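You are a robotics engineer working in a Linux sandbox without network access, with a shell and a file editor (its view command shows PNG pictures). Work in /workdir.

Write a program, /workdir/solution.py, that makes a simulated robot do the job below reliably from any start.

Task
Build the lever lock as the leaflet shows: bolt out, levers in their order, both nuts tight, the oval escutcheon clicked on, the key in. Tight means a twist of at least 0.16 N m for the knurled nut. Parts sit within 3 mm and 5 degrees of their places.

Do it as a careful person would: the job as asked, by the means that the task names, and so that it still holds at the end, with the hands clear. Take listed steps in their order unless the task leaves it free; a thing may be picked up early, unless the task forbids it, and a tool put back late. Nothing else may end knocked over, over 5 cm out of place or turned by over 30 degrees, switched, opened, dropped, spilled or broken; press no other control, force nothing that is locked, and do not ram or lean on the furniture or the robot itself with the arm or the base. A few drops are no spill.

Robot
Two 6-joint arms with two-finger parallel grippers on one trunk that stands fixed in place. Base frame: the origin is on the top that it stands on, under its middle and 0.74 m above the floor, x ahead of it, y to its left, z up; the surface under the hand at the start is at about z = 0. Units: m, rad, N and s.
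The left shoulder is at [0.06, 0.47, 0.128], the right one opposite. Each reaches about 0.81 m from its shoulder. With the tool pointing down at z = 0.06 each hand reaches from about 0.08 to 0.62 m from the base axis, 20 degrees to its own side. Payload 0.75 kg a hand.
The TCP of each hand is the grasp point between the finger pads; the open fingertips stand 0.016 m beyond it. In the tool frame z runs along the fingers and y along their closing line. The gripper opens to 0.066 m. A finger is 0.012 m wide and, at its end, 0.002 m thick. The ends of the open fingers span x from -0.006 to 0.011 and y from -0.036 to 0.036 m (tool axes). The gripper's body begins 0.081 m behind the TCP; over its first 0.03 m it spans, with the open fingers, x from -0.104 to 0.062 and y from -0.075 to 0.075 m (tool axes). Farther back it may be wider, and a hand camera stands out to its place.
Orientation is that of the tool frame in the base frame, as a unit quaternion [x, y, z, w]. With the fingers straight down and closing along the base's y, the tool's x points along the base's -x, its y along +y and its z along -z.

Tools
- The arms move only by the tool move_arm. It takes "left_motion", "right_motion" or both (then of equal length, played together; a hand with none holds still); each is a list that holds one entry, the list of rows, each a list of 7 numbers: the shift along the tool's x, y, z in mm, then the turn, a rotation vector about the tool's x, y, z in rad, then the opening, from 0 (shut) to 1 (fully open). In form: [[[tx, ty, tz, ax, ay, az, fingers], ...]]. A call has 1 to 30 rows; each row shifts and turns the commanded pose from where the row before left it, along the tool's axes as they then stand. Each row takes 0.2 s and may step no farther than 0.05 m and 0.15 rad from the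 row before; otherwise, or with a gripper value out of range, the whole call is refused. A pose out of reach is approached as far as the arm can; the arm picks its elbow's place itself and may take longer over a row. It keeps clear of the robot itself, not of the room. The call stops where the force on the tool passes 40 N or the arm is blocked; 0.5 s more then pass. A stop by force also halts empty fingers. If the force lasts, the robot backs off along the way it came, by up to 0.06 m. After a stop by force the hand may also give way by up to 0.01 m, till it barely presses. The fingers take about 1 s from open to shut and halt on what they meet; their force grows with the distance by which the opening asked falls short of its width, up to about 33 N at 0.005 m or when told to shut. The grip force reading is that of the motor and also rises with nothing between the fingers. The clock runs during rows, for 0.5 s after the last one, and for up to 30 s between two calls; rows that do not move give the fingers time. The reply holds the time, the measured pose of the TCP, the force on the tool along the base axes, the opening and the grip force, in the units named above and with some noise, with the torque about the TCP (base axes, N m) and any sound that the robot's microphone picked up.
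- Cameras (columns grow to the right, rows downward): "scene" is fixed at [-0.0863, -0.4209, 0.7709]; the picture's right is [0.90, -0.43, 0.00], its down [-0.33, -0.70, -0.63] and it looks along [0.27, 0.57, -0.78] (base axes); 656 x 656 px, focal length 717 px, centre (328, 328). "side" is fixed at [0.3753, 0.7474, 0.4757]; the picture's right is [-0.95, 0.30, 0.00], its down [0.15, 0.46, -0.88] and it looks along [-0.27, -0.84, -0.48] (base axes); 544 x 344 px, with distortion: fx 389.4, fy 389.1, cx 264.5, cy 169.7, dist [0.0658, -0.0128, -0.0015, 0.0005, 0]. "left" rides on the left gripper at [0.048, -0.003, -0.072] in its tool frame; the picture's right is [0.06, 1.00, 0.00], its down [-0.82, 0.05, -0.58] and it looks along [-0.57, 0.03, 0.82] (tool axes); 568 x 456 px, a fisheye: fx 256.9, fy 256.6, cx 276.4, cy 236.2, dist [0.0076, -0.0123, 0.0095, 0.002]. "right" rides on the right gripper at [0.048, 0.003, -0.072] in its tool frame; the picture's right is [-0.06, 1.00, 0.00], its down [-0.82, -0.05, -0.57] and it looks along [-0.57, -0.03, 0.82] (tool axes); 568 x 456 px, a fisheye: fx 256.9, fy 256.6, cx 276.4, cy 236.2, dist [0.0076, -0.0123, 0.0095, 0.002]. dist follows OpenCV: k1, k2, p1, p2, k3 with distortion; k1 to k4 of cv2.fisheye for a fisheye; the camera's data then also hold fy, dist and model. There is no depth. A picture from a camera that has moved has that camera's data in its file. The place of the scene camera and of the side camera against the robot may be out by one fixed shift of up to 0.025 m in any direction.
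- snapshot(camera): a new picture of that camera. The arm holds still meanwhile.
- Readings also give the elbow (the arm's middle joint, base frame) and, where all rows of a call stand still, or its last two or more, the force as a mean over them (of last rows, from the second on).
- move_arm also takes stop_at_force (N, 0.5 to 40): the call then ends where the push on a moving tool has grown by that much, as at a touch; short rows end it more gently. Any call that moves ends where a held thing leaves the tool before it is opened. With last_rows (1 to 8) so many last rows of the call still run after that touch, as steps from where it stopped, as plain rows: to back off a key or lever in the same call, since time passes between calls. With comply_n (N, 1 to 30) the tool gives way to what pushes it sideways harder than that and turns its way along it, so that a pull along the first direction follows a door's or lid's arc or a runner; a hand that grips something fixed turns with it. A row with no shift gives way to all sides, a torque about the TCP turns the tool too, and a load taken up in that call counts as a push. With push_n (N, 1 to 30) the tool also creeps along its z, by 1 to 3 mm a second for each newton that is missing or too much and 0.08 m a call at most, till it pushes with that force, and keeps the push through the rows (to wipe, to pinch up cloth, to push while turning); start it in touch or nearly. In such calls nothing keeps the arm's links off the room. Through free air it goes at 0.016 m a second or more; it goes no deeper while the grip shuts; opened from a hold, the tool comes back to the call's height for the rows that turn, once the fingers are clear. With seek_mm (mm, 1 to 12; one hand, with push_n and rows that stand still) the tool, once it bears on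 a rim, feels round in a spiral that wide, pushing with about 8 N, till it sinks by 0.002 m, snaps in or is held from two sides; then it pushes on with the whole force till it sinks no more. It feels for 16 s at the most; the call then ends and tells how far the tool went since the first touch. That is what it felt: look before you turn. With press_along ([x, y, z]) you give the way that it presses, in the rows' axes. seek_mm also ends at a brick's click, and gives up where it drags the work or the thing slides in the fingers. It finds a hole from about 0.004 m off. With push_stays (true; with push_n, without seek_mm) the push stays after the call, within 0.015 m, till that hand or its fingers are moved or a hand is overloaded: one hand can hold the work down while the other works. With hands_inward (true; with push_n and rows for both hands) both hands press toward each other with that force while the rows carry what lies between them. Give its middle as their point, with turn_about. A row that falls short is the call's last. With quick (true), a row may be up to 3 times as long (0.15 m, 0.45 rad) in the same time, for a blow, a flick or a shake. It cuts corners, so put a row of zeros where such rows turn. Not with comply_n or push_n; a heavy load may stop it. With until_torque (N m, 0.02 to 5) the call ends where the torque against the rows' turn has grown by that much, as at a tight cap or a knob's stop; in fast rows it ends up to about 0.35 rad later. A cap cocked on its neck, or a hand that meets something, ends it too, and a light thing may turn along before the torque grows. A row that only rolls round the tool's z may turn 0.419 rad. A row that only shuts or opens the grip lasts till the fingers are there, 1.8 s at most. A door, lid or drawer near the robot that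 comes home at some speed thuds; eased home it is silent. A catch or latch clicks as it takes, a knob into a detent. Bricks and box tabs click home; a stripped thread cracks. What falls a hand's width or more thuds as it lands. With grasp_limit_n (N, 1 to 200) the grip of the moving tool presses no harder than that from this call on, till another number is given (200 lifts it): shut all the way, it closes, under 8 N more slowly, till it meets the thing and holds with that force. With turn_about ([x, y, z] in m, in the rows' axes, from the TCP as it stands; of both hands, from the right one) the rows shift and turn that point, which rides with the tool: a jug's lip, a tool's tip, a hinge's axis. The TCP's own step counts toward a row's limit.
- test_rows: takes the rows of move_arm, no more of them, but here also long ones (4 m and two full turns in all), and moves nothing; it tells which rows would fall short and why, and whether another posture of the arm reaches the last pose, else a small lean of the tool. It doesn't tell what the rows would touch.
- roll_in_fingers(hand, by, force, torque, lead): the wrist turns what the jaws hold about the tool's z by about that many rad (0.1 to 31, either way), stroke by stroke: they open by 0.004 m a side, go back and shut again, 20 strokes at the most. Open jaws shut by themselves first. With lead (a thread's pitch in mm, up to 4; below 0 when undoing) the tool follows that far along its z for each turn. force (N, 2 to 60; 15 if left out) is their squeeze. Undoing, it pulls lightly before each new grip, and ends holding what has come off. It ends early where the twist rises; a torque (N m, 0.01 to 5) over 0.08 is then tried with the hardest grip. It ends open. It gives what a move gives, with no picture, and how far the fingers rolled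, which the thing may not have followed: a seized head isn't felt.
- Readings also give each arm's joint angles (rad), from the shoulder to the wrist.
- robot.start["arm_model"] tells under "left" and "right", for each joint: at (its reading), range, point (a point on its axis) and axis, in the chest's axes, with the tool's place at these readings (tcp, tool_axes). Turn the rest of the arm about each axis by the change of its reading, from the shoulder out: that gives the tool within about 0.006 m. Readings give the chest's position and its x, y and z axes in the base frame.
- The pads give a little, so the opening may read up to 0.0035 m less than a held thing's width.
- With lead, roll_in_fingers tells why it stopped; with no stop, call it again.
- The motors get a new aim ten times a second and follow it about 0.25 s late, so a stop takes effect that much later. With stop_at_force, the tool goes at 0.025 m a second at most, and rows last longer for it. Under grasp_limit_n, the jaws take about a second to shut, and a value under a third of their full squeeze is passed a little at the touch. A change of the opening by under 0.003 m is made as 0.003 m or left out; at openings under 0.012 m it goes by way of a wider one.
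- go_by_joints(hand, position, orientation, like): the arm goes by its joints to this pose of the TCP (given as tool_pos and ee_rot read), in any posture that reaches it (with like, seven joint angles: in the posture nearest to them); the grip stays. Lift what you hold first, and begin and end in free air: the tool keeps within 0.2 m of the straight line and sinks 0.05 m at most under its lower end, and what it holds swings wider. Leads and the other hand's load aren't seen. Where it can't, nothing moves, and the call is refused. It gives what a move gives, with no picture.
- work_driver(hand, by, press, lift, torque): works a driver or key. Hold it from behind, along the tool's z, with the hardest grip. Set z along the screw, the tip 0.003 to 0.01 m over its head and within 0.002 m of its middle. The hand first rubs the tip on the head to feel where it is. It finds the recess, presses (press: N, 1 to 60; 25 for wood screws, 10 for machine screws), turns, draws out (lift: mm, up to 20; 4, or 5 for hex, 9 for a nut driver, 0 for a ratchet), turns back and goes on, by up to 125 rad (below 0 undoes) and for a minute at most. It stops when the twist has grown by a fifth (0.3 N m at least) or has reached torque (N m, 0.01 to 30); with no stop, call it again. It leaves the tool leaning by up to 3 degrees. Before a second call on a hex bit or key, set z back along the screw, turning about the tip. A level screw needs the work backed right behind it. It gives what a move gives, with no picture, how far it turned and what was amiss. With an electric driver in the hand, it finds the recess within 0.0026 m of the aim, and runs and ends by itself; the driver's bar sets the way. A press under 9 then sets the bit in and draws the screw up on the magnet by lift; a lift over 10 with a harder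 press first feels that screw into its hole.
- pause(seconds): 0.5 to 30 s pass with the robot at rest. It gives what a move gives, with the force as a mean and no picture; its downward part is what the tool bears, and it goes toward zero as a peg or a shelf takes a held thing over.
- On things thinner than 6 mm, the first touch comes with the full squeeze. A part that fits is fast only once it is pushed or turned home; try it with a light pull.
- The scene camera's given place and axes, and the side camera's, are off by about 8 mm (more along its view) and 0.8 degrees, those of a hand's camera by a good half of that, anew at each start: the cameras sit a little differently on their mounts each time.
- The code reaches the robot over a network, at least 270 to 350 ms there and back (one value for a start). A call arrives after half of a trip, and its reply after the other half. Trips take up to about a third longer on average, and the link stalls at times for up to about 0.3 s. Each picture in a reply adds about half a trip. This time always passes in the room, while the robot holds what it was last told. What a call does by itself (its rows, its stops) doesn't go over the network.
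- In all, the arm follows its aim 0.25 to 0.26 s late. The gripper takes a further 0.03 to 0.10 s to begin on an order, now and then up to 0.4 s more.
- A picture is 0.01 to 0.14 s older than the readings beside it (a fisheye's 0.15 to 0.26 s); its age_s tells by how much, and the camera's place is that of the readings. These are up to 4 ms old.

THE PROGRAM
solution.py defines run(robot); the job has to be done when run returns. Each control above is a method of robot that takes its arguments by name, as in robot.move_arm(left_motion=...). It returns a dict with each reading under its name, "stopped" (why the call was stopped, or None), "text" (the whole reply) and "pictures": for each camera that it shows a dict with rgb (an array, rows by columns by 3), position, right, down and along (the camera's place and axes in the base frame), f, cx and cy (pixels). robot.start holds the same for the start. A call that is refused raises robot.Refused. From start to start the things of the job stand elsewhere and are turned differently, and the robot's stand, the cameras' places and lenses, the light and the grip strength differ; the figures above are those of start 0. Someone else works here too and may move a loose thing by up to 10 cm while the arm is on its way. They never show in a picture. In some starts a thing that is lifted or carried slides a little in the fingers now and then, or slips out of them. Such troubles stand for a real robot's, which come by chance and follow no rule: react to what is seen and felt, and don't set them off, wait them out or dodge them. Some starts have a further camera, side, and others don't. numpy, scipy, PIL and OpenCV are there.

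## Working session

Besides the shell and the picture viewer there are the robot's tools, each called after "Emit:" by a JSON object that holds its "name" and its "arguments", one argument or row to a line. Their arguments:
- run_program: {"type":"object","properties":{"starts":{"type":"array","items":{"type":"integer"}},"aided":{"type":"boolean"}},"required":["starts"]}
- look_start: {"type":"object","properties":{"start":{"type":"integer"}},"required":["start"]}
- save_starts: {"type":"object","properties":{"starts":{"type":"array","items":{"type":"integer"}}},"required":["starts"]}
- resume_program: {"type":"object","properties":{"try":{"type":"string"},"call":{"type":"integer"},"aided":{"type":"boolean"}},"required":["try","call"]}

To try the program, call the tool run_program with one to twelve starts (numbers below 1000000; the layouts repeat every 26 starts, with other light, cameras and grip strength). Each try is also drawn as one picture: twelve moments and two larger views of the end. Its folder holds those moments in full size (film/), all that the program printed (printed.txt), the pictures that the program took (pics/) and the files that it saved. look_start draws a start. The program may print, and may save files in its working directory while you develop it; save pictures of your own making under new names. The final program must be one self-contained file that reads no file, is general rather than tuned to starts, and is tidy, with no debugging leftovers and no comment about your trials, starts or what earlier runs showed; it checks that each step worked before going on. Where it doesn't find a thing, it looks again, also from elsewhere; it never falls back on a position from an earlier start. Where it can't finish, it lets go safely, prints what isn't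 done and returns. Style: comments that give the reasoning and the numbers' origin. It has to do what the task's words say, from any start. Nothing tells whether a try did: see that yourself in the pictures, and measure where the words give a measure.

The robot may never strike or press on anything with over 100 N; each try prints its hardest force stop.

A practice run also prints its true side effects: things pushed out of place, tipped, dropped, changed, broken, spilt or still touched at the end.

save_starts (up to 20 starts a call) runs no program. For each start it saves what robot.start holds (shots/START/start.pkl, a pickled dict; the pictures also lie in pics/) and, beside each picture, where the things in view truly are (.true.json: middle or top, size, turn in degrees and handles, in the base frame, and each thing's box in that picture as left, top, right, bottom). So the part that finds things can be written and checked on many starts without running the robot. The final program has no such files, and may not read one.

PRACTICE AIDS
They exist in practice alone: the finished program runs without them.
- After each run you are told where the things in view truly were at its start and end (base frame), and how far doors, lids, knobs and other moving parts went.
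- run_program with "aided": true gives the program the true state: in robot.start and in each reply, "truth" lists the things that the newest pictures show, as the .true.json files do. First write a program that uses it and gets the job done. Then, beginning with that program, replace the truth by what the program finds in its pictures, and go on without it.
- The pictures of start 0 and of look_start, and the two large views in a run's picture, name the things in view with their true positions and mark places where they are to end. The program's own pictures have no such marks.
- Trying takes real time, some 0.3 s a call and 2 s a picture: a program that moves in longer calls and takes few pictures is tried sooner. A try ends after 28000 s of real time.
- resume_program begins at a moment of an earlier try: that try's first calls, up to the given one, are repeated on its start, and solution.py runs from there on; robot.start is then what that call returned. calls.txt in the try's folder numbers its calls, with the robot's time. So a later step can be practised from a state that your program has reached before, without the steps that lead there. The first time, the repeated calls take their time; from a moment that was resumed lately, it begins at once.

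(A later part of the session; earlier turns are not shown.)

```bash
cd /workdir; cat src/f_* src/g_* src/k_*
```

```text
# --------------------------------------------------------------------------------------
# An arm: where its tool truly is, and how to get it somewhere in spite of friction
# --------------------------------------------------------------------------------------

# Friction holds a joint until its command is this far ahead (rad); measured by reversing it.
BAND = np.array([6, 9, 7, 2.5, 2, 6]) / 1000
LEVERAGE = np.array([400, 400, 350, 200, 200, 60])      # mm that the work moves per rad, roughly
WANDER = 0.003                      # the part of a reading's error that changes with posture (rad)


class Trouble(Exception):
    """A step did not go as it should."""


class NoWay(Trouble):
    """The hand cannot get there from where it is."""


class Arm:
    """The true joint angles are taken as the readings plus a fixed and a wandering error. A
    Kalman filter learns both, and where the base stands, from every picture of the board."""

    def __init__(self, robot, hand):
        self.robot, self.hand = robot, hand
        self.chain = Chain(robot.start, hand)
        self.mount = None           # the camera's pose in the tool frame
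        self.state = np.r_[0, 0, TABLE, np.zeros(12)]
        self.cov = np.diag(np.r_[30, 30, 3, [0.03] * 6, [WANDER] * 6] ** 2)
        self.band, self.slack = BAND.copy(), np.zeros(6)
        self.fingers = WIDEST       # the opening asked for
        self.held = self.hold = self.width = None       # a part, the tool's pose in its frame, its width
        self.anchor = None          # that pose as it was first seen, or last seen to change
        self.heard = ""
        self.read(robot.start)
        self.q_seen = self.q

    def read(self, reply):
        # The tool's position is given more finely than the angles are, so it refines them.
        q = np.array(reply[self.hand + "_joint angles"])[MOVING]
        T, J = self.chain.jacobian(q)
        self.q = q + np.linalg.pinv(J[:3]) @ (1000 * np.array(reply[self.hand + "_tool_pos"]) - T[:3, 3])
        self.opening = 1000 * reply[self.hand + "_opening"]
        self.heard += str(reply.get("heard") or "")
        return reply

    def fading(self, q):
        """How much of the wandering error that was seen last still holds at q."""
        apart = (q - self.q_seen) ** 2
        return np.exp(-np.sqrt(apart + 0.2 * apart[:5].sum()) / 0.5)

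    def error(self, q):
        return self.state[3:9] + self.fading(q) * self.state[9:]

    def tool_at(self, q):
        return pose(self.state[:3]) @ self.chain.forward(q + self.error(q))

    @property
    def tool(self):
        return self.tool_at(self.q)

    def solve(self, target, near=None, room=1):
        """The readings at which the tool is truly at the target, or None. Only the posture with
        the elbow up and the wrist bent down is used. Plans keep well away from limits and
        straight joints, so that corrections, which ask for less `room`, are always possible."""
        chain = self.chain
        target = pose(-self.state[:3]) @ target
        if near is None:
            near = np.array([chain.zero[0], 0.2, 1.4, 0, 1.5, 0])
            T, points, axes = chain.spread(near)
            now, then = T[:3, 3] - points[0], (target @ shift(z=-200))[:3, 3] - points[0]
            near[0] += axes[0, 2] * np.arctan2(cross2(now, then), now[:2] @ then[:2])
            T, _, axes = chain.spread(near)
            near[5] = axes[5] @ T[:3, 2] * np.radians(yaw_of(inverse(T) @ target))
        q = chain.solve(target, near)
        if q is None:
            return None
        q = q - self.error(q - self.error(q))
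        q[5] = np.radians(wrap(np.degrees(q[5])))
        spare = np.minimum(q - chain.limits[:, 0], chain.limits[:, 1] - q).min()
        spares = spare / 0.06, q[2] / 0.4, q[4] / 0.15, (2.3 - abs(q[3])) / 0.4, self.clearance(q) / 10
        return q if min(spares) > room else None

    def clearance(self, q):
        """How many mm the hand is from its own shoulder, as the robot reckons it."""
        points = carry(self.chain.forward(q), GUARDED)
        out = np.linalg.norm(points[:, :2] - self.chain.points[0, :2], axis=1)
        return min(np.maximum(out - radius, points[:, 2] - height).min() for radius, height in SHOULDER)

    def line(self, target, start=None, step=8):
        """Joint angles along the straight line from `start` to the target, or None."""
        path = [self.q if start is None else start]
        here = self.tool_at(path[0])
        way = as_step(inverse(here) @ target)
        count = int(np.linalg.norm(way) / step) + 1
        for i in range(count):
            path.append(self.solve(here @ as_pose(way * (i + 1) / count), path[-1], 0.1))
            if path[-1] is None or np.abs(path[-1] - path[-2]).max() > 0.6:
                return None
        return path[1:]

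    def play(self, commands, **options):
        """Sends the arm through the joint commands, of which the first is the present one.
        Gives whether they ran to their end."""
        poses = [self.chain.forward(command) for command in commands]
        steps = [as_step(inverse(a) @ b) for a, b in zip(poses, poses[1:])]
        rows = [np.r_[step[:3], np.radians(step[3:]), self.fingers / WIDEST].tolist() for step in steps]
        for i in range(0, len(rows), 30):
            reply = self.read(self.robot.move_arm(**{self.hand + "_motion": [rows[i:i + 30]]}, **options))
            if reply["stopped"] or "out of reach" in reply["text"]:
                return False
        return True

    def follow(self, path, stride=30, touching=False, **options):
        """Moves along a path of joint angles, eased at both ends, `stride` mm a row at most.
        Each moving joint's command runs ahead by its friction band and falls back at the end,
        so that the joint does not creep on. Gives whether the move ran to its end."""
        path = np.array([self.q, *path])
        moving = np.ptp(path, axis=0) * LEVERAGE > 0.12
        path[:, ~moving] = self.q[~moving]
        steps = np.array([gap(*map(self.chain.forward, pair)) for pair in zip(path, path[1:])])
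        # A row may turn by 8.6 degrees, which is worth 50 mm of shift.
        covered = np.r_[0, np.cumsum(np.maximum(steps[:, 0], 5.8 * steps[:, 1]) + 1e-6)]
        count = int(1.5 * covered[-1] / stride) + 2
        part = np.linspace(0, 1, count + 1)
        rows = np.column_stack([np.interp(covered[-1] * part ** 2 * (3 - 2 * part), covered, q) for q in path.T])
        ways = np.sign(np.diff(rows, axis=0))
        ahead = rows + self.band * np.vstack([ways[0], ways])
        done = self.play([self.q + self.slack, *ahead, ahead[-1], path[-1]], **options)
        miss = path[-1] - self.q
        if not done:
            self.slack = np.zeros(6)
        elif touching:
            self.slack = miss
        else:                       # a long move's miss is mostly the command's drift, a short one's friction
            friction = np.interp(covered[-1], (3, 30), (0.65, 0.25))
            self.slack = np.clip(np.where(moving, friction, 1) * miss, -self.band, self.band)
            self.band = np.clip(self.band + 0.1 * np.clip(miss * ways[-1], -0.003, 0.003), 0.4 * BAND, 2 * BAND)
        return done

    def reach(self, target, within=np.inf, **options):
        """Goes straight to the target, and corrects till the readings are `within` mm of it; height
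        and turn count half. It stops trying when something is in the way. Gives what is left."""
        miss = np.inf
        for _ in range(4):
            path = self.line(target)
            if path is None:
                raise Trouble("out of the %s arm's reach" % self.hand)
            if not self.follow(path, **options):
                raise Trouble("the %s hand was stopped" % self.hand)
            tool, before = self.tool, miss
            miss = np.linalg.norm([*(tool - target)[:3, 3] * (1, 1, 0.5), 0.5 * gap(tool, target)[1]])
            if miss < within or miss > max(0.8 * before, 2.5):
                break
        return miss

    def grip(self, opening):
        self.fingers = float(np.clip(opening, 0, WIDEST))
        self.play([self.q + self.slack] * 4)

    @property
    def holds(self):
        """Whether the part is still between the pads, which give by up to 3.5 mm."""
        return self.held is not None and abs(self.opening + 1 - self.width) < 5

    def snapshot(self):
        return View(self.robot.snapshot(camera=self.hand)["pictures"][self.hand])

    def place(self, view):
        """Gives a picture just taken its camera's pose in the world."""
        view.pose = self.tool @ self.mount
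        blank_fingers(view, self.tool, self.opening)
        return view

    def doubts(self):
        """Brings the filter to the present posture. Gives how the world seems to move with each
        of the filter's unknowns, and the covariance of that seeming pose."""
        fade = np.r_[np.ones(9), self.fading(self.q)]
        self.state, self.q_seen = fade * self.state, self.q
        self.cov = np.outer(fade, fade) * self.cov + np.diag(WANDER ** 2 * (1 - fade ** 2))
        _, points, axes = self.chain.spread(self.q + self.error(self.q))
        twists = np.vstack([np.cross(points + self.state[:3], axes).T, np.degrees(axes.T)])
        H = -np.c_[np.eye(6, 3), twists, twists]
        return H, H @ self.cov @ H.T + doubt((0.1, 0.1, 0.1, 0.05, 0.05, 0.05), self.tool)

    def learn(self, view, world):
        """Takes in a fit of the world's fixed things to a picture just taken."""
        H, cov = self.doubts()
        gain = self.cov @ H.T @ np.linalg.inv(cov)
        self.cov = self.cov - gain @ (cov - world.cov) @ gain.T
        camera = inverse(world.pose) @ view.pose
        for _ in range(2):          # twice, as large first errors are not linear
            self.state = self.state + gain @ as_step(self.tool @ self.mount @ inverse(camera))
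        view.pose = self.tool @ self.mount

# --------------------------------------------------------------------------------------
# Keeping clear: a map of heights, and points on the hand that have to stay above it
# --------------------------------------------------------------------------------------

class Relief:
    """The height of everything on the table in 1 mm cells, also widened by some margins."""
    CORNER = np.array([-360, -640])
    CELLS = grid(np.arange(860), np.arange(1240), [0]).reshape(1240, 860, 3)[..., :2] + CORNER

    def __init__(self, ground, things):
        heights = np.full(ground.shape, TABLE, np.float32)
        bodies = [(carry(T, prism.corners), prism, T) for shape, T in things for prism in shape.prisms]
        for corners, prism, T in sorted(bodies, key=lambda body: body[0][:, 2].max()):
            if tilt_of(T @ prism.frame) < 3:
                rings = [carry(T @ prism.frame, np.c_[ring, np.full(len(ring), prism.z1)])[:, :2] for ring in prism.rings]
            else:
                rings = [cv2.convexHull(corners[:, :2].astype(np.float32))[:, 0]]
            cv2.fillPoly(heights, [np.round(8 * (ring - self.CORNER)).astype(np.int32) for ring in rings],
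                         float(corners[:, 2].max()), shift=3)
        self.maps = {0: np.maximum(heights, ground)}

    def under(self, points, margin):
        if margin not in self.maps:
            self.maps[margin] = widen(self.maps[0], margin) if margin > 0 else -widen(-self.maps[0], -margin)
        cells = np.clip(np.round(points[:, :2] - self.CORNER).astype(int), 0, (859, 1239))
        return self.maps[margin][cells[:, 1], cells[:, 0]]

    def rise(self, tool, openings, margin=0, load=(), floor=TABLE):
        """How far the hand has to rise for its fingers, at all the openings, and for the points
        of its load to be just clear of what is within `margin` of them. The body keeps 4 mm."""
        near = carry(tool, np.vstack([side for opening in openings for side in both_fingers(FINGER, opening)]
                                     + [np.reshape(load, (-1, 3))]))
        far = carry(tool, BODY)
        return max((np.maximum(self.under(near, margin), floor) - near[:, 2]).max(), (self.under(far, 9) - far[:, 2]).max() + 4)


def route(arm, target, relief, load=()):
    """Joint angles that take the hand up, over all that is on the way, and down to the target.
    If the hand's long side would sweep into something tall, the wrist rolls first or last,
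    or the hand goes by way of the open space over the case."""
    goal = arm.solve(target, room=0.3)
    if goal is None:
        return None
    start, openings = arm.tool, (arm.opening, arm.fingers)
    low = min(start[2, 3], target[2, 3])
    for height in low + np.array([0, 10, 20, 35, 50, 75, 100, 140, 190]):
        up, down = (arm.line(shift(z=max(height - T[2, 3], 0)) @ T, q, 20) for T, q in ((start, arm.q), (target, goal)))
        if up is None or down is None:
            break
        a, b = up[-1], down[-1]
        vias = [[], [np.r_[b[:5], a[5]]], [np.r_[a[:5], b[5]]]]
        hub = arm.solve(shift(z=height) @ DOWN)
        if height > 100 and hub is not None:
            vias.append([np.r_[hub[:5], a[5]], np.r_[hub[:5], b[5]]])
        for via in vias:
            across = [q for c, d in zip([a] + via, via + [b])
                      for q in np.linspace(c, d, int(np.abs((d - c) * np.maximum(LEVERAGE, 130)).max() / 9) + 2)]
            tools = [arm.tool_at(q) for q in across]
            if min(map(arm.clearance, across)) < min(arm.clearance(a), arm.clearance(b), 20) - 1:
                continue
            # Near its ends the way may be as tight as the ends themselves are. Far from them it
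            # stays over any low part, in case that is not where it was seen.
            free = [min(gap(T, end)[0] + gap(T, end)[1] for end in (start, target)) for T in tools]
            if all(relief.rise(T, openings, 9 if room > 30 else 2, load, 20 if room > 60 else TABLE) < -min(8, room / 3)
                   for T, room in zip(tools, free)):
                return up + across + down[-2::-1] + [goal]
    return None

# --------------------------------------------------------------------------------------
# Planning: how to take a part, and where to set it down if it has to be taken anew
# --------------------------------------------------------------------------------------

LOOK = 45                           # the hand looks at a part from this far above its grip
STEEPEST = 54                       # leaning more, the hand's camera would be on the table

# Places on the board and the table where a part may be set down if nothing else lies there.
STAGES = [(-5, -105), (-10, -150), (20, -200), (90, -150), (90, -90), (90, -20), (90, 40), (-95, -60), (-95, 0),
          (-95, 60), (31, 190), (-44, 190), (60, -345), (-20, -345), (-175, 60), (60, 340)]


def upward(tool):
    """The way off a part: as straight up as the pads allow. One mm of height."""
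    way = Z - tool[2, 1] * tool[:3, 1]
    return way / way[2]


def above(tool, height):
    return pose(height * upward(tool)) @ tool


def lean_of(tool):
    return 180 - tilt_of(tool)


def strain(arm, tool, height):
    """A cost for the arm's posture at the tool's pose and that high over it; infinite out of reach."""
    q = arm.solve(tool)
    high = None if q is None else arm.solve(above(tool, height), q)
    if high is None or abs(high[5] - q[5]) > 1:
        return np.inf
    tight = 0.7 - high[2], 0.5 - q[4], abs(q[5]) - 2.8, (22 - arm.clearance(q)) / 40
    return 10 * np.maximum(tight, 0).sum() + lean_of(tool) / 30


class Take:
    """A way to take a part: `hold` is the tool's pose in the frame of the part once that has
    been turned by `alike`; `put` is where the part is set down, or None if it goes to its seat."""

    def __init__(self, arm, grip, alike, hold, opening, cost):
        self.arm, self.grip, self.alike, self.hold, self.opening, self.cost = arm, grip, alike, hold, opening, cost
        self.put = None


def takes(arm, part, at, relief, rest=None):
    """The ways, best first, in which the arm can take the part at that pose without touching
    anything else, so that it can then be seated or, with `rest`, be set down that way."""
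    found = []
    # A round part is taken with level pads; of its turns, every second one is enough.
    is_round = len(part.alike) > 2
    alikes = part.alike[::2] if is_round and abs(at[2, 2]) > 0.95 else part.alike
    for grip in (grip for grip in part.grips if grip.final or rest is not None):
        for hold in (hold for hold in grip.holds if rest is None or lean_of(rest @ hold) < STEEPEST):
            for alike in alikes:
                tool = at @ alike @ hold
                if lean_of(tool) > STEEPEST or abs(tool[2, 1]) > (0.14 if is_round else 0.6):
                    continue
                for spare in (16, 10, 5, 3):
                    openings = (grip.width - 2, min(grip.width + spare, WIDEST))
                    rise = max(relief.rise(tool, openings, 1) + 0.7, 0)
                    if rise <= grip.give:
                        tool = above(tool, rise)
                        cost = grip.cost + strain(arm, tool, LOOK) + 8 / spare + rise / 3
                        cost += 1.5 * (relief.rise(tool, openings, 4) > 0)
                        cost += 3 * sum(max(gap(tool, failed)) < 10 for failed in part.failures)
                        found.append(Take(arm, grip, alike, inverse(at @ alike) @ tool, openings[1], cost))
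                        break
    return sorted((take for take in found if take.cost < np.inf), key=lambda take: take.cost)


def seating(arm, part, hold, width, relief):
    """The best (cost, seat, height of letting go) for a part that is held that way."""
    options = [(np.inf, part.seat, 0)]
    for alike in part.alike:
        tool = part.seat @ alike @ hold
        drop = max(relief.rise(tool, (width - 3, width + 3)) + 0.3, 0)
        if drop <= part.drop + 1 and lean_of(tool) < STEEPEST:
            # The nearer the camera is to the part's origin, its hole or tip, the better it guides.
            far = np.linalg.norm((hold @ arm.mount)[:3, 3])
            options.append((strain(arm, tool, part.entry + 10) + drop / 3 + far / 15, part.seat @ alike, min(drop, part.drop)))
    return min(options, key=lambda option: option[0])


def setting(arm, put, hold, width, relief):
    """A cost for setting a part down at `put` that is held that way."""
    tool = put @ hold
    drop = max(relief.rise(tool, (width - 3, min(width + 10, WIDEST)), 3) + 0.3, 0)
    return strain(arm, tool, 25) + drop if drop < 2 else np.inf


def stages(part, rest, relief):
    """The poses at which the part can lie on bare, level ground with room round it."""
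    for spot in STAGES:
        on_board = beyond_board(np.array(spot)) < 0
        level = 0 if on_board else TABLE
        for yaw in range(0, 360, 30):
            put = part.lying(turn(Z, yaw) @ rest, spot, level)
            corners = carry(put, part.shape.corners)
            if relief.under(corners, 12).max() <= level and (not on_board or beyond_board(corners).max() < -8):
                yield put


def plan_direct(arm, part, at, relief, tries=8):
    """The best way for the arm to take the part from that pose straight to its seat, or None."""
    options = takes(arm, part, at, relief)[:tries]
    for take in options:
        take.cost += seating(arm, part, take.hold, take.grip.width, relief)[0]
    return min((take for take in options if take.cost < np.inf), key=lambda take: take.cost, default=None)


def plan_staging(scene, part, rest, relief):
    """The best way to set the part down in that rest, at a place from which it can go on."""
    upright = tilt_of(rest) < 45
    firsts = [take for arm in scene.arms for take in takes(arm, part, part.pose, relief, rest)[:5]]
    best, known = None, {}
    for put in stages(part, rest, relief) if firsts else ():
        cost, take = min(((take.cost + setting(take.arm, put, take.hold, take.grip.width, relief), take)
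                          for take in firsts), key=lambda option: option[0])
        if cost >= (best[0] if best else np.inf):
            continue
        # An upright round part is the same at any turn, so its place alone tells what can follow.
        key = np.round(put[:3, 3] if upright and len(part.alike) > 2 else put, 1).tobytes()
        if key not in known:
            nexts = [plan_direct(scene.left, part, put, relief, 1)] if upright else \
                    [take for arm in scene.arms for take in takes(arm, part, put, relief, np.eye(4))]
            known[key] = min((take.cost for take in nexts if take), default=np.inf)
        if cost + known[key] < (best[0] if best else np.inf):
            best = cost + known[key], take, put
    if best:
        best[1].put = best[2]
        return best[1]


def plan(scene, part):
    """The next take. The left hand seats every part. One that it cannot reach, or that lies the
    wrong way, is first set down elsewhere; leaning from one side to the other in between, a
    hand turns it by up to a quarter turn. Where even that fails, it is moved as it lies."""
    relief = scene.relief(part)
    take = plan_direct(scene.left, part, part.pose, relief)
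    for rest in sorted(part.rests, key=tilt_of):
        take = take or plan_staging(scene, part, rest, relief)
    if take is None:
        raise Trouble("no way to take the " + part.name)
    return take
```

```bash
cd /workdir; cat src/h_* src/j_*
```

```text
# --------------------------------------------------------------------------------------
# Searching: what stands out from the bare board and table, and which part lies there how
# --------------------------------------------------------------------------------------

def beyond_board(points):
    x, y = points[..., 0], points[..., 1]
    return np.maximum.reduce([BOARD[0] - x, x - BOARD[1], BOARD[2] - y, y - BOARD[3]])


# Places all over the work area, 2 mm apart, at half the height of a part that lies there.
SPOTS = grid(np.arange(-240, 290, 2.0), np.arange(-440, 380, 2.0), [6]).reshape(410, 265, 3)
SPOTS[..., 2] += TABLE * (beyond_board(SPOTS) > 0)

# Colours as logarithms of brightness, red / green and green / blue, against the grey table:
# the usual value and its spread, as measured in hand pictures under many lights.
WOOD, GLARE = np.array([0, 0.15, 0.18]), np.array([0.55, 0, -0.04])
PAINT = (0.35, 0.2, 0.17)
COLOURS = {"red": ((0.1, 0.62, 0.02), PAINT), "white": (GLARE, PAINT), "blue": ((0.03, -0.3, -0.44), PAINT),
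           "black": ((-0.4, 0.03, 0), PAINT), "green": ((-0.08, -0.52, 0.38), PAINT), "purple": ((0.1, 0.34, -0.53), PAINT),
           "steel": ((0.3, 0, -0.04), (0.7, 0.1, 0.12)), "blued": ((-0.25, 0, -0.07), (0.7, 0.08, 0.09)),
           "brass": ((-0.05, 0.15, 0.48), (0.5, 0.12, 0.16))}


def likeness(colour, name):
    """From 0 to 1. Glare washes a paint out in part, and brass altogether."""
    usual, spread = COLOURS[name]
    return np.max([(1 - 0.6 * wash) * np.exp(-(((colour - usual - wash * (GLARE - usual)) / spread) ** 2).sum(-1))
                   for wash in ((0, 0.33, 0.66, 1) if name == "brass" else (0, 0.3))], axis=0)


def silhouette(view, things):
    covered = np.zeros_like(view.free)
    for shape, T in things:
        for prism in shape.prisms:
            pixels = np.round(16 * np.clip(view.project(carry(T, prism.corners)), -999, 1999)).astype(np.int32)
            n = len(pixels) // 2
            for face in [pixels[n:]] + [pixels[[i, (i + 1) % n, (i + 1) % n + n, i + n]] for i in range(n)]:
                cv2.fillPoly(covered, [face], 1, shift=4)
    return covered


class Foreground:
    """For each pixel of a view: its colour, how much it stands out from the bare ground
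    (0 to 1), and whether it shows a place at which a loose part could be."""

    def __init__(self, view, ground):
        height, width = view.free.shape
        pixels = grid(np.arange(width), np.arange(height), [0]).reshape(height, width, 3)[..., :2]
        upper, lower = (view.on_level(pixels, z) for z in (0, TABLE))
        board = beyond_board(upper) < 0
        near = (view.free > 0) & (np.linalg.norm(lower - view.eye, axis=2) < 2.2 * (view.eye[2] - TABLE))
        self.open = near.copy()
        for z in (TABLE + 1, 0, 15, 30, 50, 70, 95, 120, 150):
            cells = np.clip(view.on_level(pixels, z)[..., :2] - Relief.CORNER, 0, (859, 1239)).astype(int)
            self.open &= (ground[cells[..., 1], cells[..., 0]] < z) | (board & (z < 0))
        light = np.log(view.smoothed + 8)
        colour = np.dstack([light.mean(2), light[..., 0] - light[..., 1], light[..., 1] - light[..., 2]])
        surfaces = [(self.open & board, WOOD), (self.open & ~board & (beyond_board(lower) > 0), 0 * WOOD)]
        most, own = max(surfaces, key=lambda surface: surface[0].sum())
        self.colour = colour = colour - (np.median(colour[most], axis=0) - own).astype(np.float32)
        differences, wide = [], (int(560 / view.eye[2] ** 0.5),) * 2
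        for surface, bare in surfaces:
            bare = np.median(colour[surface], axis=0) if surface.sum() > 3000 else bare
            # Shadows are soft, so the bare ground's colour is the local mean of what is like it.
            for limits in ((0.5, 0.08, 0.12), (0.2, 0.05, 0.07), (0.12, 0.04, 0.05)):
                like = (surface & (np.abs(colour - bare) < limits).all(2))[..., None].astype(np.float32)
                total, count = (cv2.blur(cv2.blur(image, wide), wide) for image in (colour * like, like))
                bare = (total + 0.01 * bare) / (count[..., None] + 0.01)
            off = (colour - bare) / (0.25, 0.05, 0.06)
            off[..., 0] = np.maximum(off[..., 0], -0.55 * off[..., 0])      # darker may be a shadow
            differences.append((off ** 2).sum(2))
        # Along the board's edge, either ground will do, and so will the wood of its dark side.
        side = (((colour - WOOD) / (1.5, 0.1, 0.12)) ** 2).sum(2) + 9 * (colour[..., 0] > WOOD[0] + 0.15)
        edge = (beyond_board(upper) > -4) & (np.minimum(beyond_board(upper), beyond_board(lower)) < 4)
        difference = np.where(edge, np.minimum.reduce([*differences, side]), np.where(board, *differences))
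        self.stands_out = (difference ** 2 / (difference ** 2 + 1)).astype(np.float32)
        # The board's own edges would speak for any long, thin part, so they are not counted.
        self.view = copy.copy(view)
        self.view.free, self.view.maps = view.free.copy(), {}
        for z, level in ((0, upper), (TABLE, lower)):
            self.view.free[(np.abs(beyond_board(level)) < (view.eye[2] - z) / 130) & ((z == 0) | ~board)] = 0


def top_view(foregrounds, things):
    """The foregrounds laid together over SPOTS, without the things that are known: how much
    each spot stands out, and its colour."""
    total, colour, count = 0, 0, 1e-3
    for foreground in foregrounds:
        view = foreground.view
        unknown = (foreground.open & (widen(silhouette(view, things), 2) == 0)).astype(np.float32)
        pixels = view.project(SPOTS)
        weight = view.sample(unknown, pixels) * unit(view.eye - SPOTS)[..., 2] ** 3
        total = total + weight * view.sample(foreground.stands_out, pixels)
        colour = colour + weight[..., None] * view.sample(foreground.colour, pixels)
        count = count + weight
    return total / (count + 0.05), colour / count[..., None]


def find_leaflet(views):
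    """The middle and direction of the leaflet's foot. Of all places for it, this is the one at
    which its white margin is the most brighter than what lies just outside."""
    def contrast(poses, inner, outer):
        total = 0
        for view in views:
            light = np.log(view.smoothed.min(2) + 8)
            a, b = (view.project(np.array([carry(T, points) for T in poses])) for points in (inner, outer))
            total = total + (np.clip(view.sample(light, a) - view.sample(light, b), -0.4, 0.4)
                             * view.is_free(a) * view.is_free(b)).sum(1)
        return total

    def placed(x, y, yaw):
        return shift(x, y, TABLE) @ turn(Z, yaw)

    slope = unit((LEAFLET[0], 0, LEAFLET[2]))
    foot = grid([0], np.arange(-150, 151, 10), [0])
    feet = grid(np.arange(130, 290, 2), [0], np.arange(-15, 15.1, 0.75))
    x, _, yaw = feet[contrast([placed(*place) for place in feet], foot + 4 * slope, foot - 4 * X).argmax()]
    sides = np.array([up * slope + side * LEAFLET[1] / 2 * Y for up in range(5, 100, 5) for side in (1, -1)])
    inward = -np.sign(sides * Y)
    feet = [(*carry(placed(x, 0, yaw), along * Y)[:2], yaw) for along in range(-130, 131, 2)]
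    return feet[contrast([placed(*place) for place in feet], sides + 4 * inward, sides - 4 * inward).argmax()]


def candidates(part, stands_out, colour, count):
    """The spots that look most like the part's mark."""
    size = np.clip(np.ptp(part.shape.corners[:, :2], axis=0).min() / 6, 2.5, 12)
    merit = cv2.GaussianBlur((stands_out * likeness(colour, part.colour)).astype(np.float32), (0, 0), size)
    merit -= 0.5 * cv2.GaussianBlur(merit, (0, 0), 3 * size)
    peaks = np.argwhere((merit == widen(merit, 9)) & (merit > 0.04))
    spots = [SPOTS[i, j] for i, j in sorted(peaks, key=lambda peak: -merit[tuple(peak)])[:count]]
    # Standing in its holder, the key is too thin and too tall to show in a view from the top.
    return [np.r_[HOLDER, 40.0]] * (part.name == "key") + spots


def postures(part, spot, relief):
    """The ways in which the part may lie at the spot, in groups of (how far it may be tilted from
    them, poses): flat in each of its rests, or leaning on the board's edge."""
    at_edge = abs(beyond_board(spot)) < np.ptp(part.shape.corners, axis=0).max() / 2 + 5
    edge = np.cross(Z, [beyond_board(spot + way) - beyond_board(spot) for way in (X, Y, Z)])
    levels = relief.under(spot + grid([-12, 0, 12], [-12, 0, 12], [0]), 2)
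    levels = {*levels[levels < 42], *((0.0, TABLE) if at_edge else ())} or {TABLE}      # higher is the robot
    for rest in part.rests:
        turns = [turn(Z, yaw) @ rest for yaw in range(0, 360 // (len(part.alike) if abs(rest[2, 2]) > 0.5 else 1), 10)]
        for level in levels:
            yield 1, [part.lying(turned, spot, level) for turned in turns]
        if at_edge:
            yield 6, [part.lying(turn(edge, lean) @ turned, spot, TABLE) for turned in turns for lean in (9, 20, 31)]


def unrest(part, T, relief):
    """By how many mm the part would be sunk into what is under it, or hang in the air."""
    points = carry(T, part.shape.skin)
    clear = points[:, 2] - relief.under(points, 2)
    sunk, hanging = (relief.under(points, -2) - points[:, 2]).max(), clear.min()
    if tilt_of(part.nearest_rest(T)) > 6:
        # A leaning part has to touch something higher up, too.
        hanging = max(hanging, clear[points[:, 2] - clear > points[:, 2].min() + 2].min(initial=6))
    return max(sunk - 1, 0) + max(hanging - 1, 0)


def rate(part, found, foregrounds, relief, things):
    """Rates a fit by its edges, by how much more its silhouette stands out than a narrow ring
    round it, by the colour at its mark, by stray edges on its plain faces, and by whether the
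    part could rest like that. A part rates 0.65 to 1.2, an empty place below 0.45."""
    inside, outside, colours, strays = [], [], [np.full(10, 0.3)], [np.zeros(40)]
    mark = Shape([Prism(box(-7, 7, -7, 7), -3, 0, rims="t")]), found.pose @ pose(part.mark)
    for foreground in foregrounds:
        view = foreground.view
        own = silhouette(view, [(part.shape, found.pose)])
        ring = (widen(own, 5) > widen(own, 1)) & (silhouette(view, things) == 0)
        inside.append(foreground.stands_out[(own > 0) & foreground.open])
        outside.append(foreground.stands_out[ring & foreground.open])
        colours.append(likeness(foreground.colour[(own & silhouette(view, [mark]) > 0) & foreground.open], part.colour))
        index, pixels, _, _ = view.outline(part.shape, found.pose)
        pixels, drawn = np.round(pixels).astype(np.int32), 1 - own
        drawn[pixels[:, 1], pixels[:, 0]] = 1
        if part.shape.painted[index].any():     # what painted lines enclose may be patterned
            cv2.fillConvexPoly(drawn, cv2.convexHull(pixels[part.shape.painted[index]]), 1)
        strays.append(view.edge_maps(0).max(0)[(widen(drawn, 3) == 0) & (view.free > 0)])
    inside, outside, colour, stray = (sum(map(np.sum, values)) / max(sum(map(len, values)), 1)
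                                      for values in (inside, outside, colours, strays))
    found.rating = (found.support + 0.5 * (inside - outside - stray) - 2 * max(0.25 - colour, 0)
                    - 0.04 * unrest(part, found.pose, relief))
    return found


def examine(part, spot, foregrounds, relief, things):
    """Rated fits of the part at the spot, best first."""
    around = spot + grid([-20, 0, 20], [-20, 0, 20], [0])
    clear = [(f.view.sample(np.float32(f.open), f.view.project(around)).mean() ** 3 / np.linalg.norm(f.view.eye - spot) ** 2, f)
             for f in foregrounds]
    best = max(quality for quality, _ in clear)
    foregrounds = [f for quality, f in sorted(clear, key=lambda item: -item[0])[:3] if quality >= 0.15 * best]
    views = [f.view for f in foregrounds]
    things = [(shape, T) for shape, T in things if np.linalg.norm(carry(T, shape.corners) - spot, axis=1).min() < 100]
    radius = np.clip(np.ptp(part.shape.corners, axis=0)[:2].min() / 4 + 9, 12, 24)
    guesses = []
    for tilt, poses in postures(part, spot, relief):
        slid = [slide(views[:2], part.shape, T, radius) for T in poses]
        slid = [(score - 0.02 * unrest(part, T, relief), T, tilt) for score, T in slid]
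        guesses += sorted(slid, key=lambda guess: -guess[0])[:3]
    fits = []
    for _, T, tilt in sorted(guesses, key=lambda guess: -guess[0])[:12]:
        cov = doubt((4, 4, 1 + 0.3 * tilt, tilt, tilt, 6), pose(part.shape.middle, T[:3, :3].T))
        found = fit(part.shape, T, views, cov, (5, 4, 3, 2, 1.5), others=things)
        fits.append(rate(part, found, foregrounds, relief, things))
    return sorted(fits, key=lambda found: -found.rating)

# --------------------------------------------------------------------------------------
# The scene: what is known of the table, and how the hand cameras keep it up to date
# --------------------------------------------------------------------------------------

# Hand poses in the base frame from which the case is looked for, and at which a hand waits.
STATIONS = {"left": [(260, 130, 200, 0), (300, 200, 230, -50), (230, 60, 250, 0)],
            "right": [(270, -180, 220, 90), (220, -130, 240, 70), (330, -130, 240, 110)]}
PARKS = {"left": (320, 430, 200), "right": (320, -430, 200)}

# The robot's own pole and shoulders, as round steps: place in the base frame, radius, height.
STANDS = [((0, 0), 52, 45), ((0, 0), 33, 92), ((0, 0), 20, 900),
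          *(((60, y), radius, height) for y in (470, -470) for radius, height in [(112, -4), (66, 70), (45, 170)])]


def downward(x, y, z, yaw=0, pitch=0):
    return shift(x, y, z) @ turn(Z, yaw) @ turn(Y, pitch) @ DOWN


class Scene:
    def __init__(self, robot):
        self.robot = robot
        self.arms = self.left, self.right = Arm(robot, "left"), Arm(robot, "right")
        self.parts = kit()
        self.fixtures = Shape(fixture_prisms())
        self.world = Shape(fixture_prisms() + board_prisms())
        self.leaflet = None         # its foot's middle and direction
        self.parked = set()

    def loose(self, but=None):
        return [(part.shape, part.pose) for part in self.parts if part.pose is not None and part is not but]

    def things(self, but=None):
        """All that may hide a part."""
        return [(self.fixtures, np.eye(4))] + self.loose(but)

    def ground(self):
        """The heights of the table, of the robot's pole and shoulders, and of the leaflet."""
        ground = np.full(Relief.CELLS.shape[:2], TABLE, np.float32)
        for place, radius, height in STANDS:
            cv2.circle(ground, tuple(int(c) for c in self.right.state[:2] + place - Relief.CORNER), radius, height, -1)
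        if self.leaflet is not None:
            x, y, yaw = self.leaflet
            behind, along = ((Relief.CELLS - (x, y)) @ turn(Z, yaw)[:2, :2]).transpose(2, 0, 1)
            height = np.minimum((behind + 2) / LEAFLET[0], 1) * LEAFLET[2] * (np.abs(along) < LEAFLET[1] / 2 + 8)
            ground = np.maximum(ground, TABLE + height)
        return ground.astype(np.float32)

    def relief(self, but=None):
        return Relief(self.ground(), [(self.world, np.eye(4))] + self.loose(but))

    def park(self, arm):
        if arm not in self.parked:
            target = pose(arm.state[:3]) @ downward(*PARKS[arm.hand])
            if arm.mount is None:   # it starts high above everything
                arm.reach(target)
            else:
                self.move(arm, target)
            self.parked.add(arm)

    def use(self, arm):
        """Only one hand at a time is over the board."""
        self.park(self.right if arm is self.left else self.left)
        self.parked.discard(arm)

    def move(self, arm, target):
        self.carry_along(arm)
        load = carry(inverse(arm.hold), arm.held.shape.points[::3]) if arm.held else ()
        path = route(arm, target, self.relief(arm.held), load)
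        if path is None:
            raise NoWay("no clear way for the %s hand" % arm.hand)
        if not arm.follow(path):
            raise Trouble("the %s hand was stopped on its way" % arm.hand)

    def travel(self, arm, target):
        self.use(arm)
        self.move(arm, target)

    def find_case(self, arm):
        """First bearings for an arm: its fingers tell how its camera sits, the case where it is."""
        self.use(arm)
        best = 0
        for station in STATIONS[arm.hand]:
            arm.reach(pose(arm.state[:3]) @ downward(*station))
            view = arm.snapshot()
            fingers = find_fingers(view, arm.chain.forward(arm.q), arm.opening)
            if fingers.support > best:
                best, arm.mount = fingers.support, inverse(fingers.pose) @ view.pose
            if best < 0.85 and station != STATIONS[arm.hand][-1]:
                continue
            # The case is the one large blue-green thing on the table.
            spots = grid(np.arange(50, 480, 4), np.arange(-250, 400, 4), [24]).reshape(-1, 108, 3) + arm.state[:3]
            pixels = arm.place(view).project(spots)
            red, green, _ = view.sample(view.smoothed, pixels).transpose(2, 0, 1)
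            teal = np.clip((green - red) / (green + red + 20), -0.1, 0.2) * view.is_free(pixels)
            teal = cv2.blur(teal, (23, 29)) - cv2.blur(teal, (41, 47))
            arm.state[:2] -= spots.reshape(-1, 3)[teal.argmax(), :2]
            view.pose = arm.tool @ arm.mount
            case = Shape(case_prisms())
            guesses = sweep(view, case, [shift(z=z) @ turn(Z, a) for z in (-15, 0, 15) for a in range(-8, 9, 2)], 36, 3)
            cov = arm.doubts()[1]
            found = max((fit(self.world, T @ shift(*nudge), [view], cov, (8, 6, 4, 3, 2, 1.5), np.eye(4))
                         for _, T in guesses for nudge in ((0, 0), (3, 3), (-3, -3))), key=lambda f: f.support)
            if found.support > 0.55:
                arm.learn(view, found)
                return view
        raise Trouble("the case was not found")

    def look(self, arm):
        """A picture from where the hand is; the case and the board in it tell where that is."""
        view = arm.place(arm.snapshot())
        self.carry_along(arm)
        found = fit(self.world, np.eye(4), [view], arm.doubts()[1], (6, 4, 3, 2, 1.5), others=self.loose())
        if found.support > 0.4:
            arm.learn(view, found)
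            self.carry_along(arm)
        return view

    def carry_along(self, arm):
        if arm.held:
            arm.held.pose = arm.tool @ inverse(arm.hold)

    def track(self, part, views, guess, sigmas, radius=12):
        """Fits a part near where it is expected; `sigmas` tell how near, in the world's axes."""
        others, middle = self.things(part), pose(part.shape.middle)
        cov = doubt(sigmas, middle @ pose(axes=guess[:3, :3].T))
        turns = [guess @ middle @ turn(guess[2, :3], a * sigmas[5]) @ inverse(middle) for a in (-1, 0, 1)]
        starts = [guess] + [T for _, T in sweep(views[-1], part.shape, turns, radius, others=others, keep=2)]
        return max((fit(part.shape, T, views, cov, prior=guess, others=others) for T in starts), key=lambda f: f.support)

    def fix(self, part):
        """Makes a seated part one of the fixed things by which the hands take their bearings."""
        prisms = [prism.moved(part.seat) for prism in part.shape.prisms]
        self.fixtures, self.world = Shape(self.fixtures.prisms + prisms), Shape(self.world.prisms + prisms)
        part.pose = None
```

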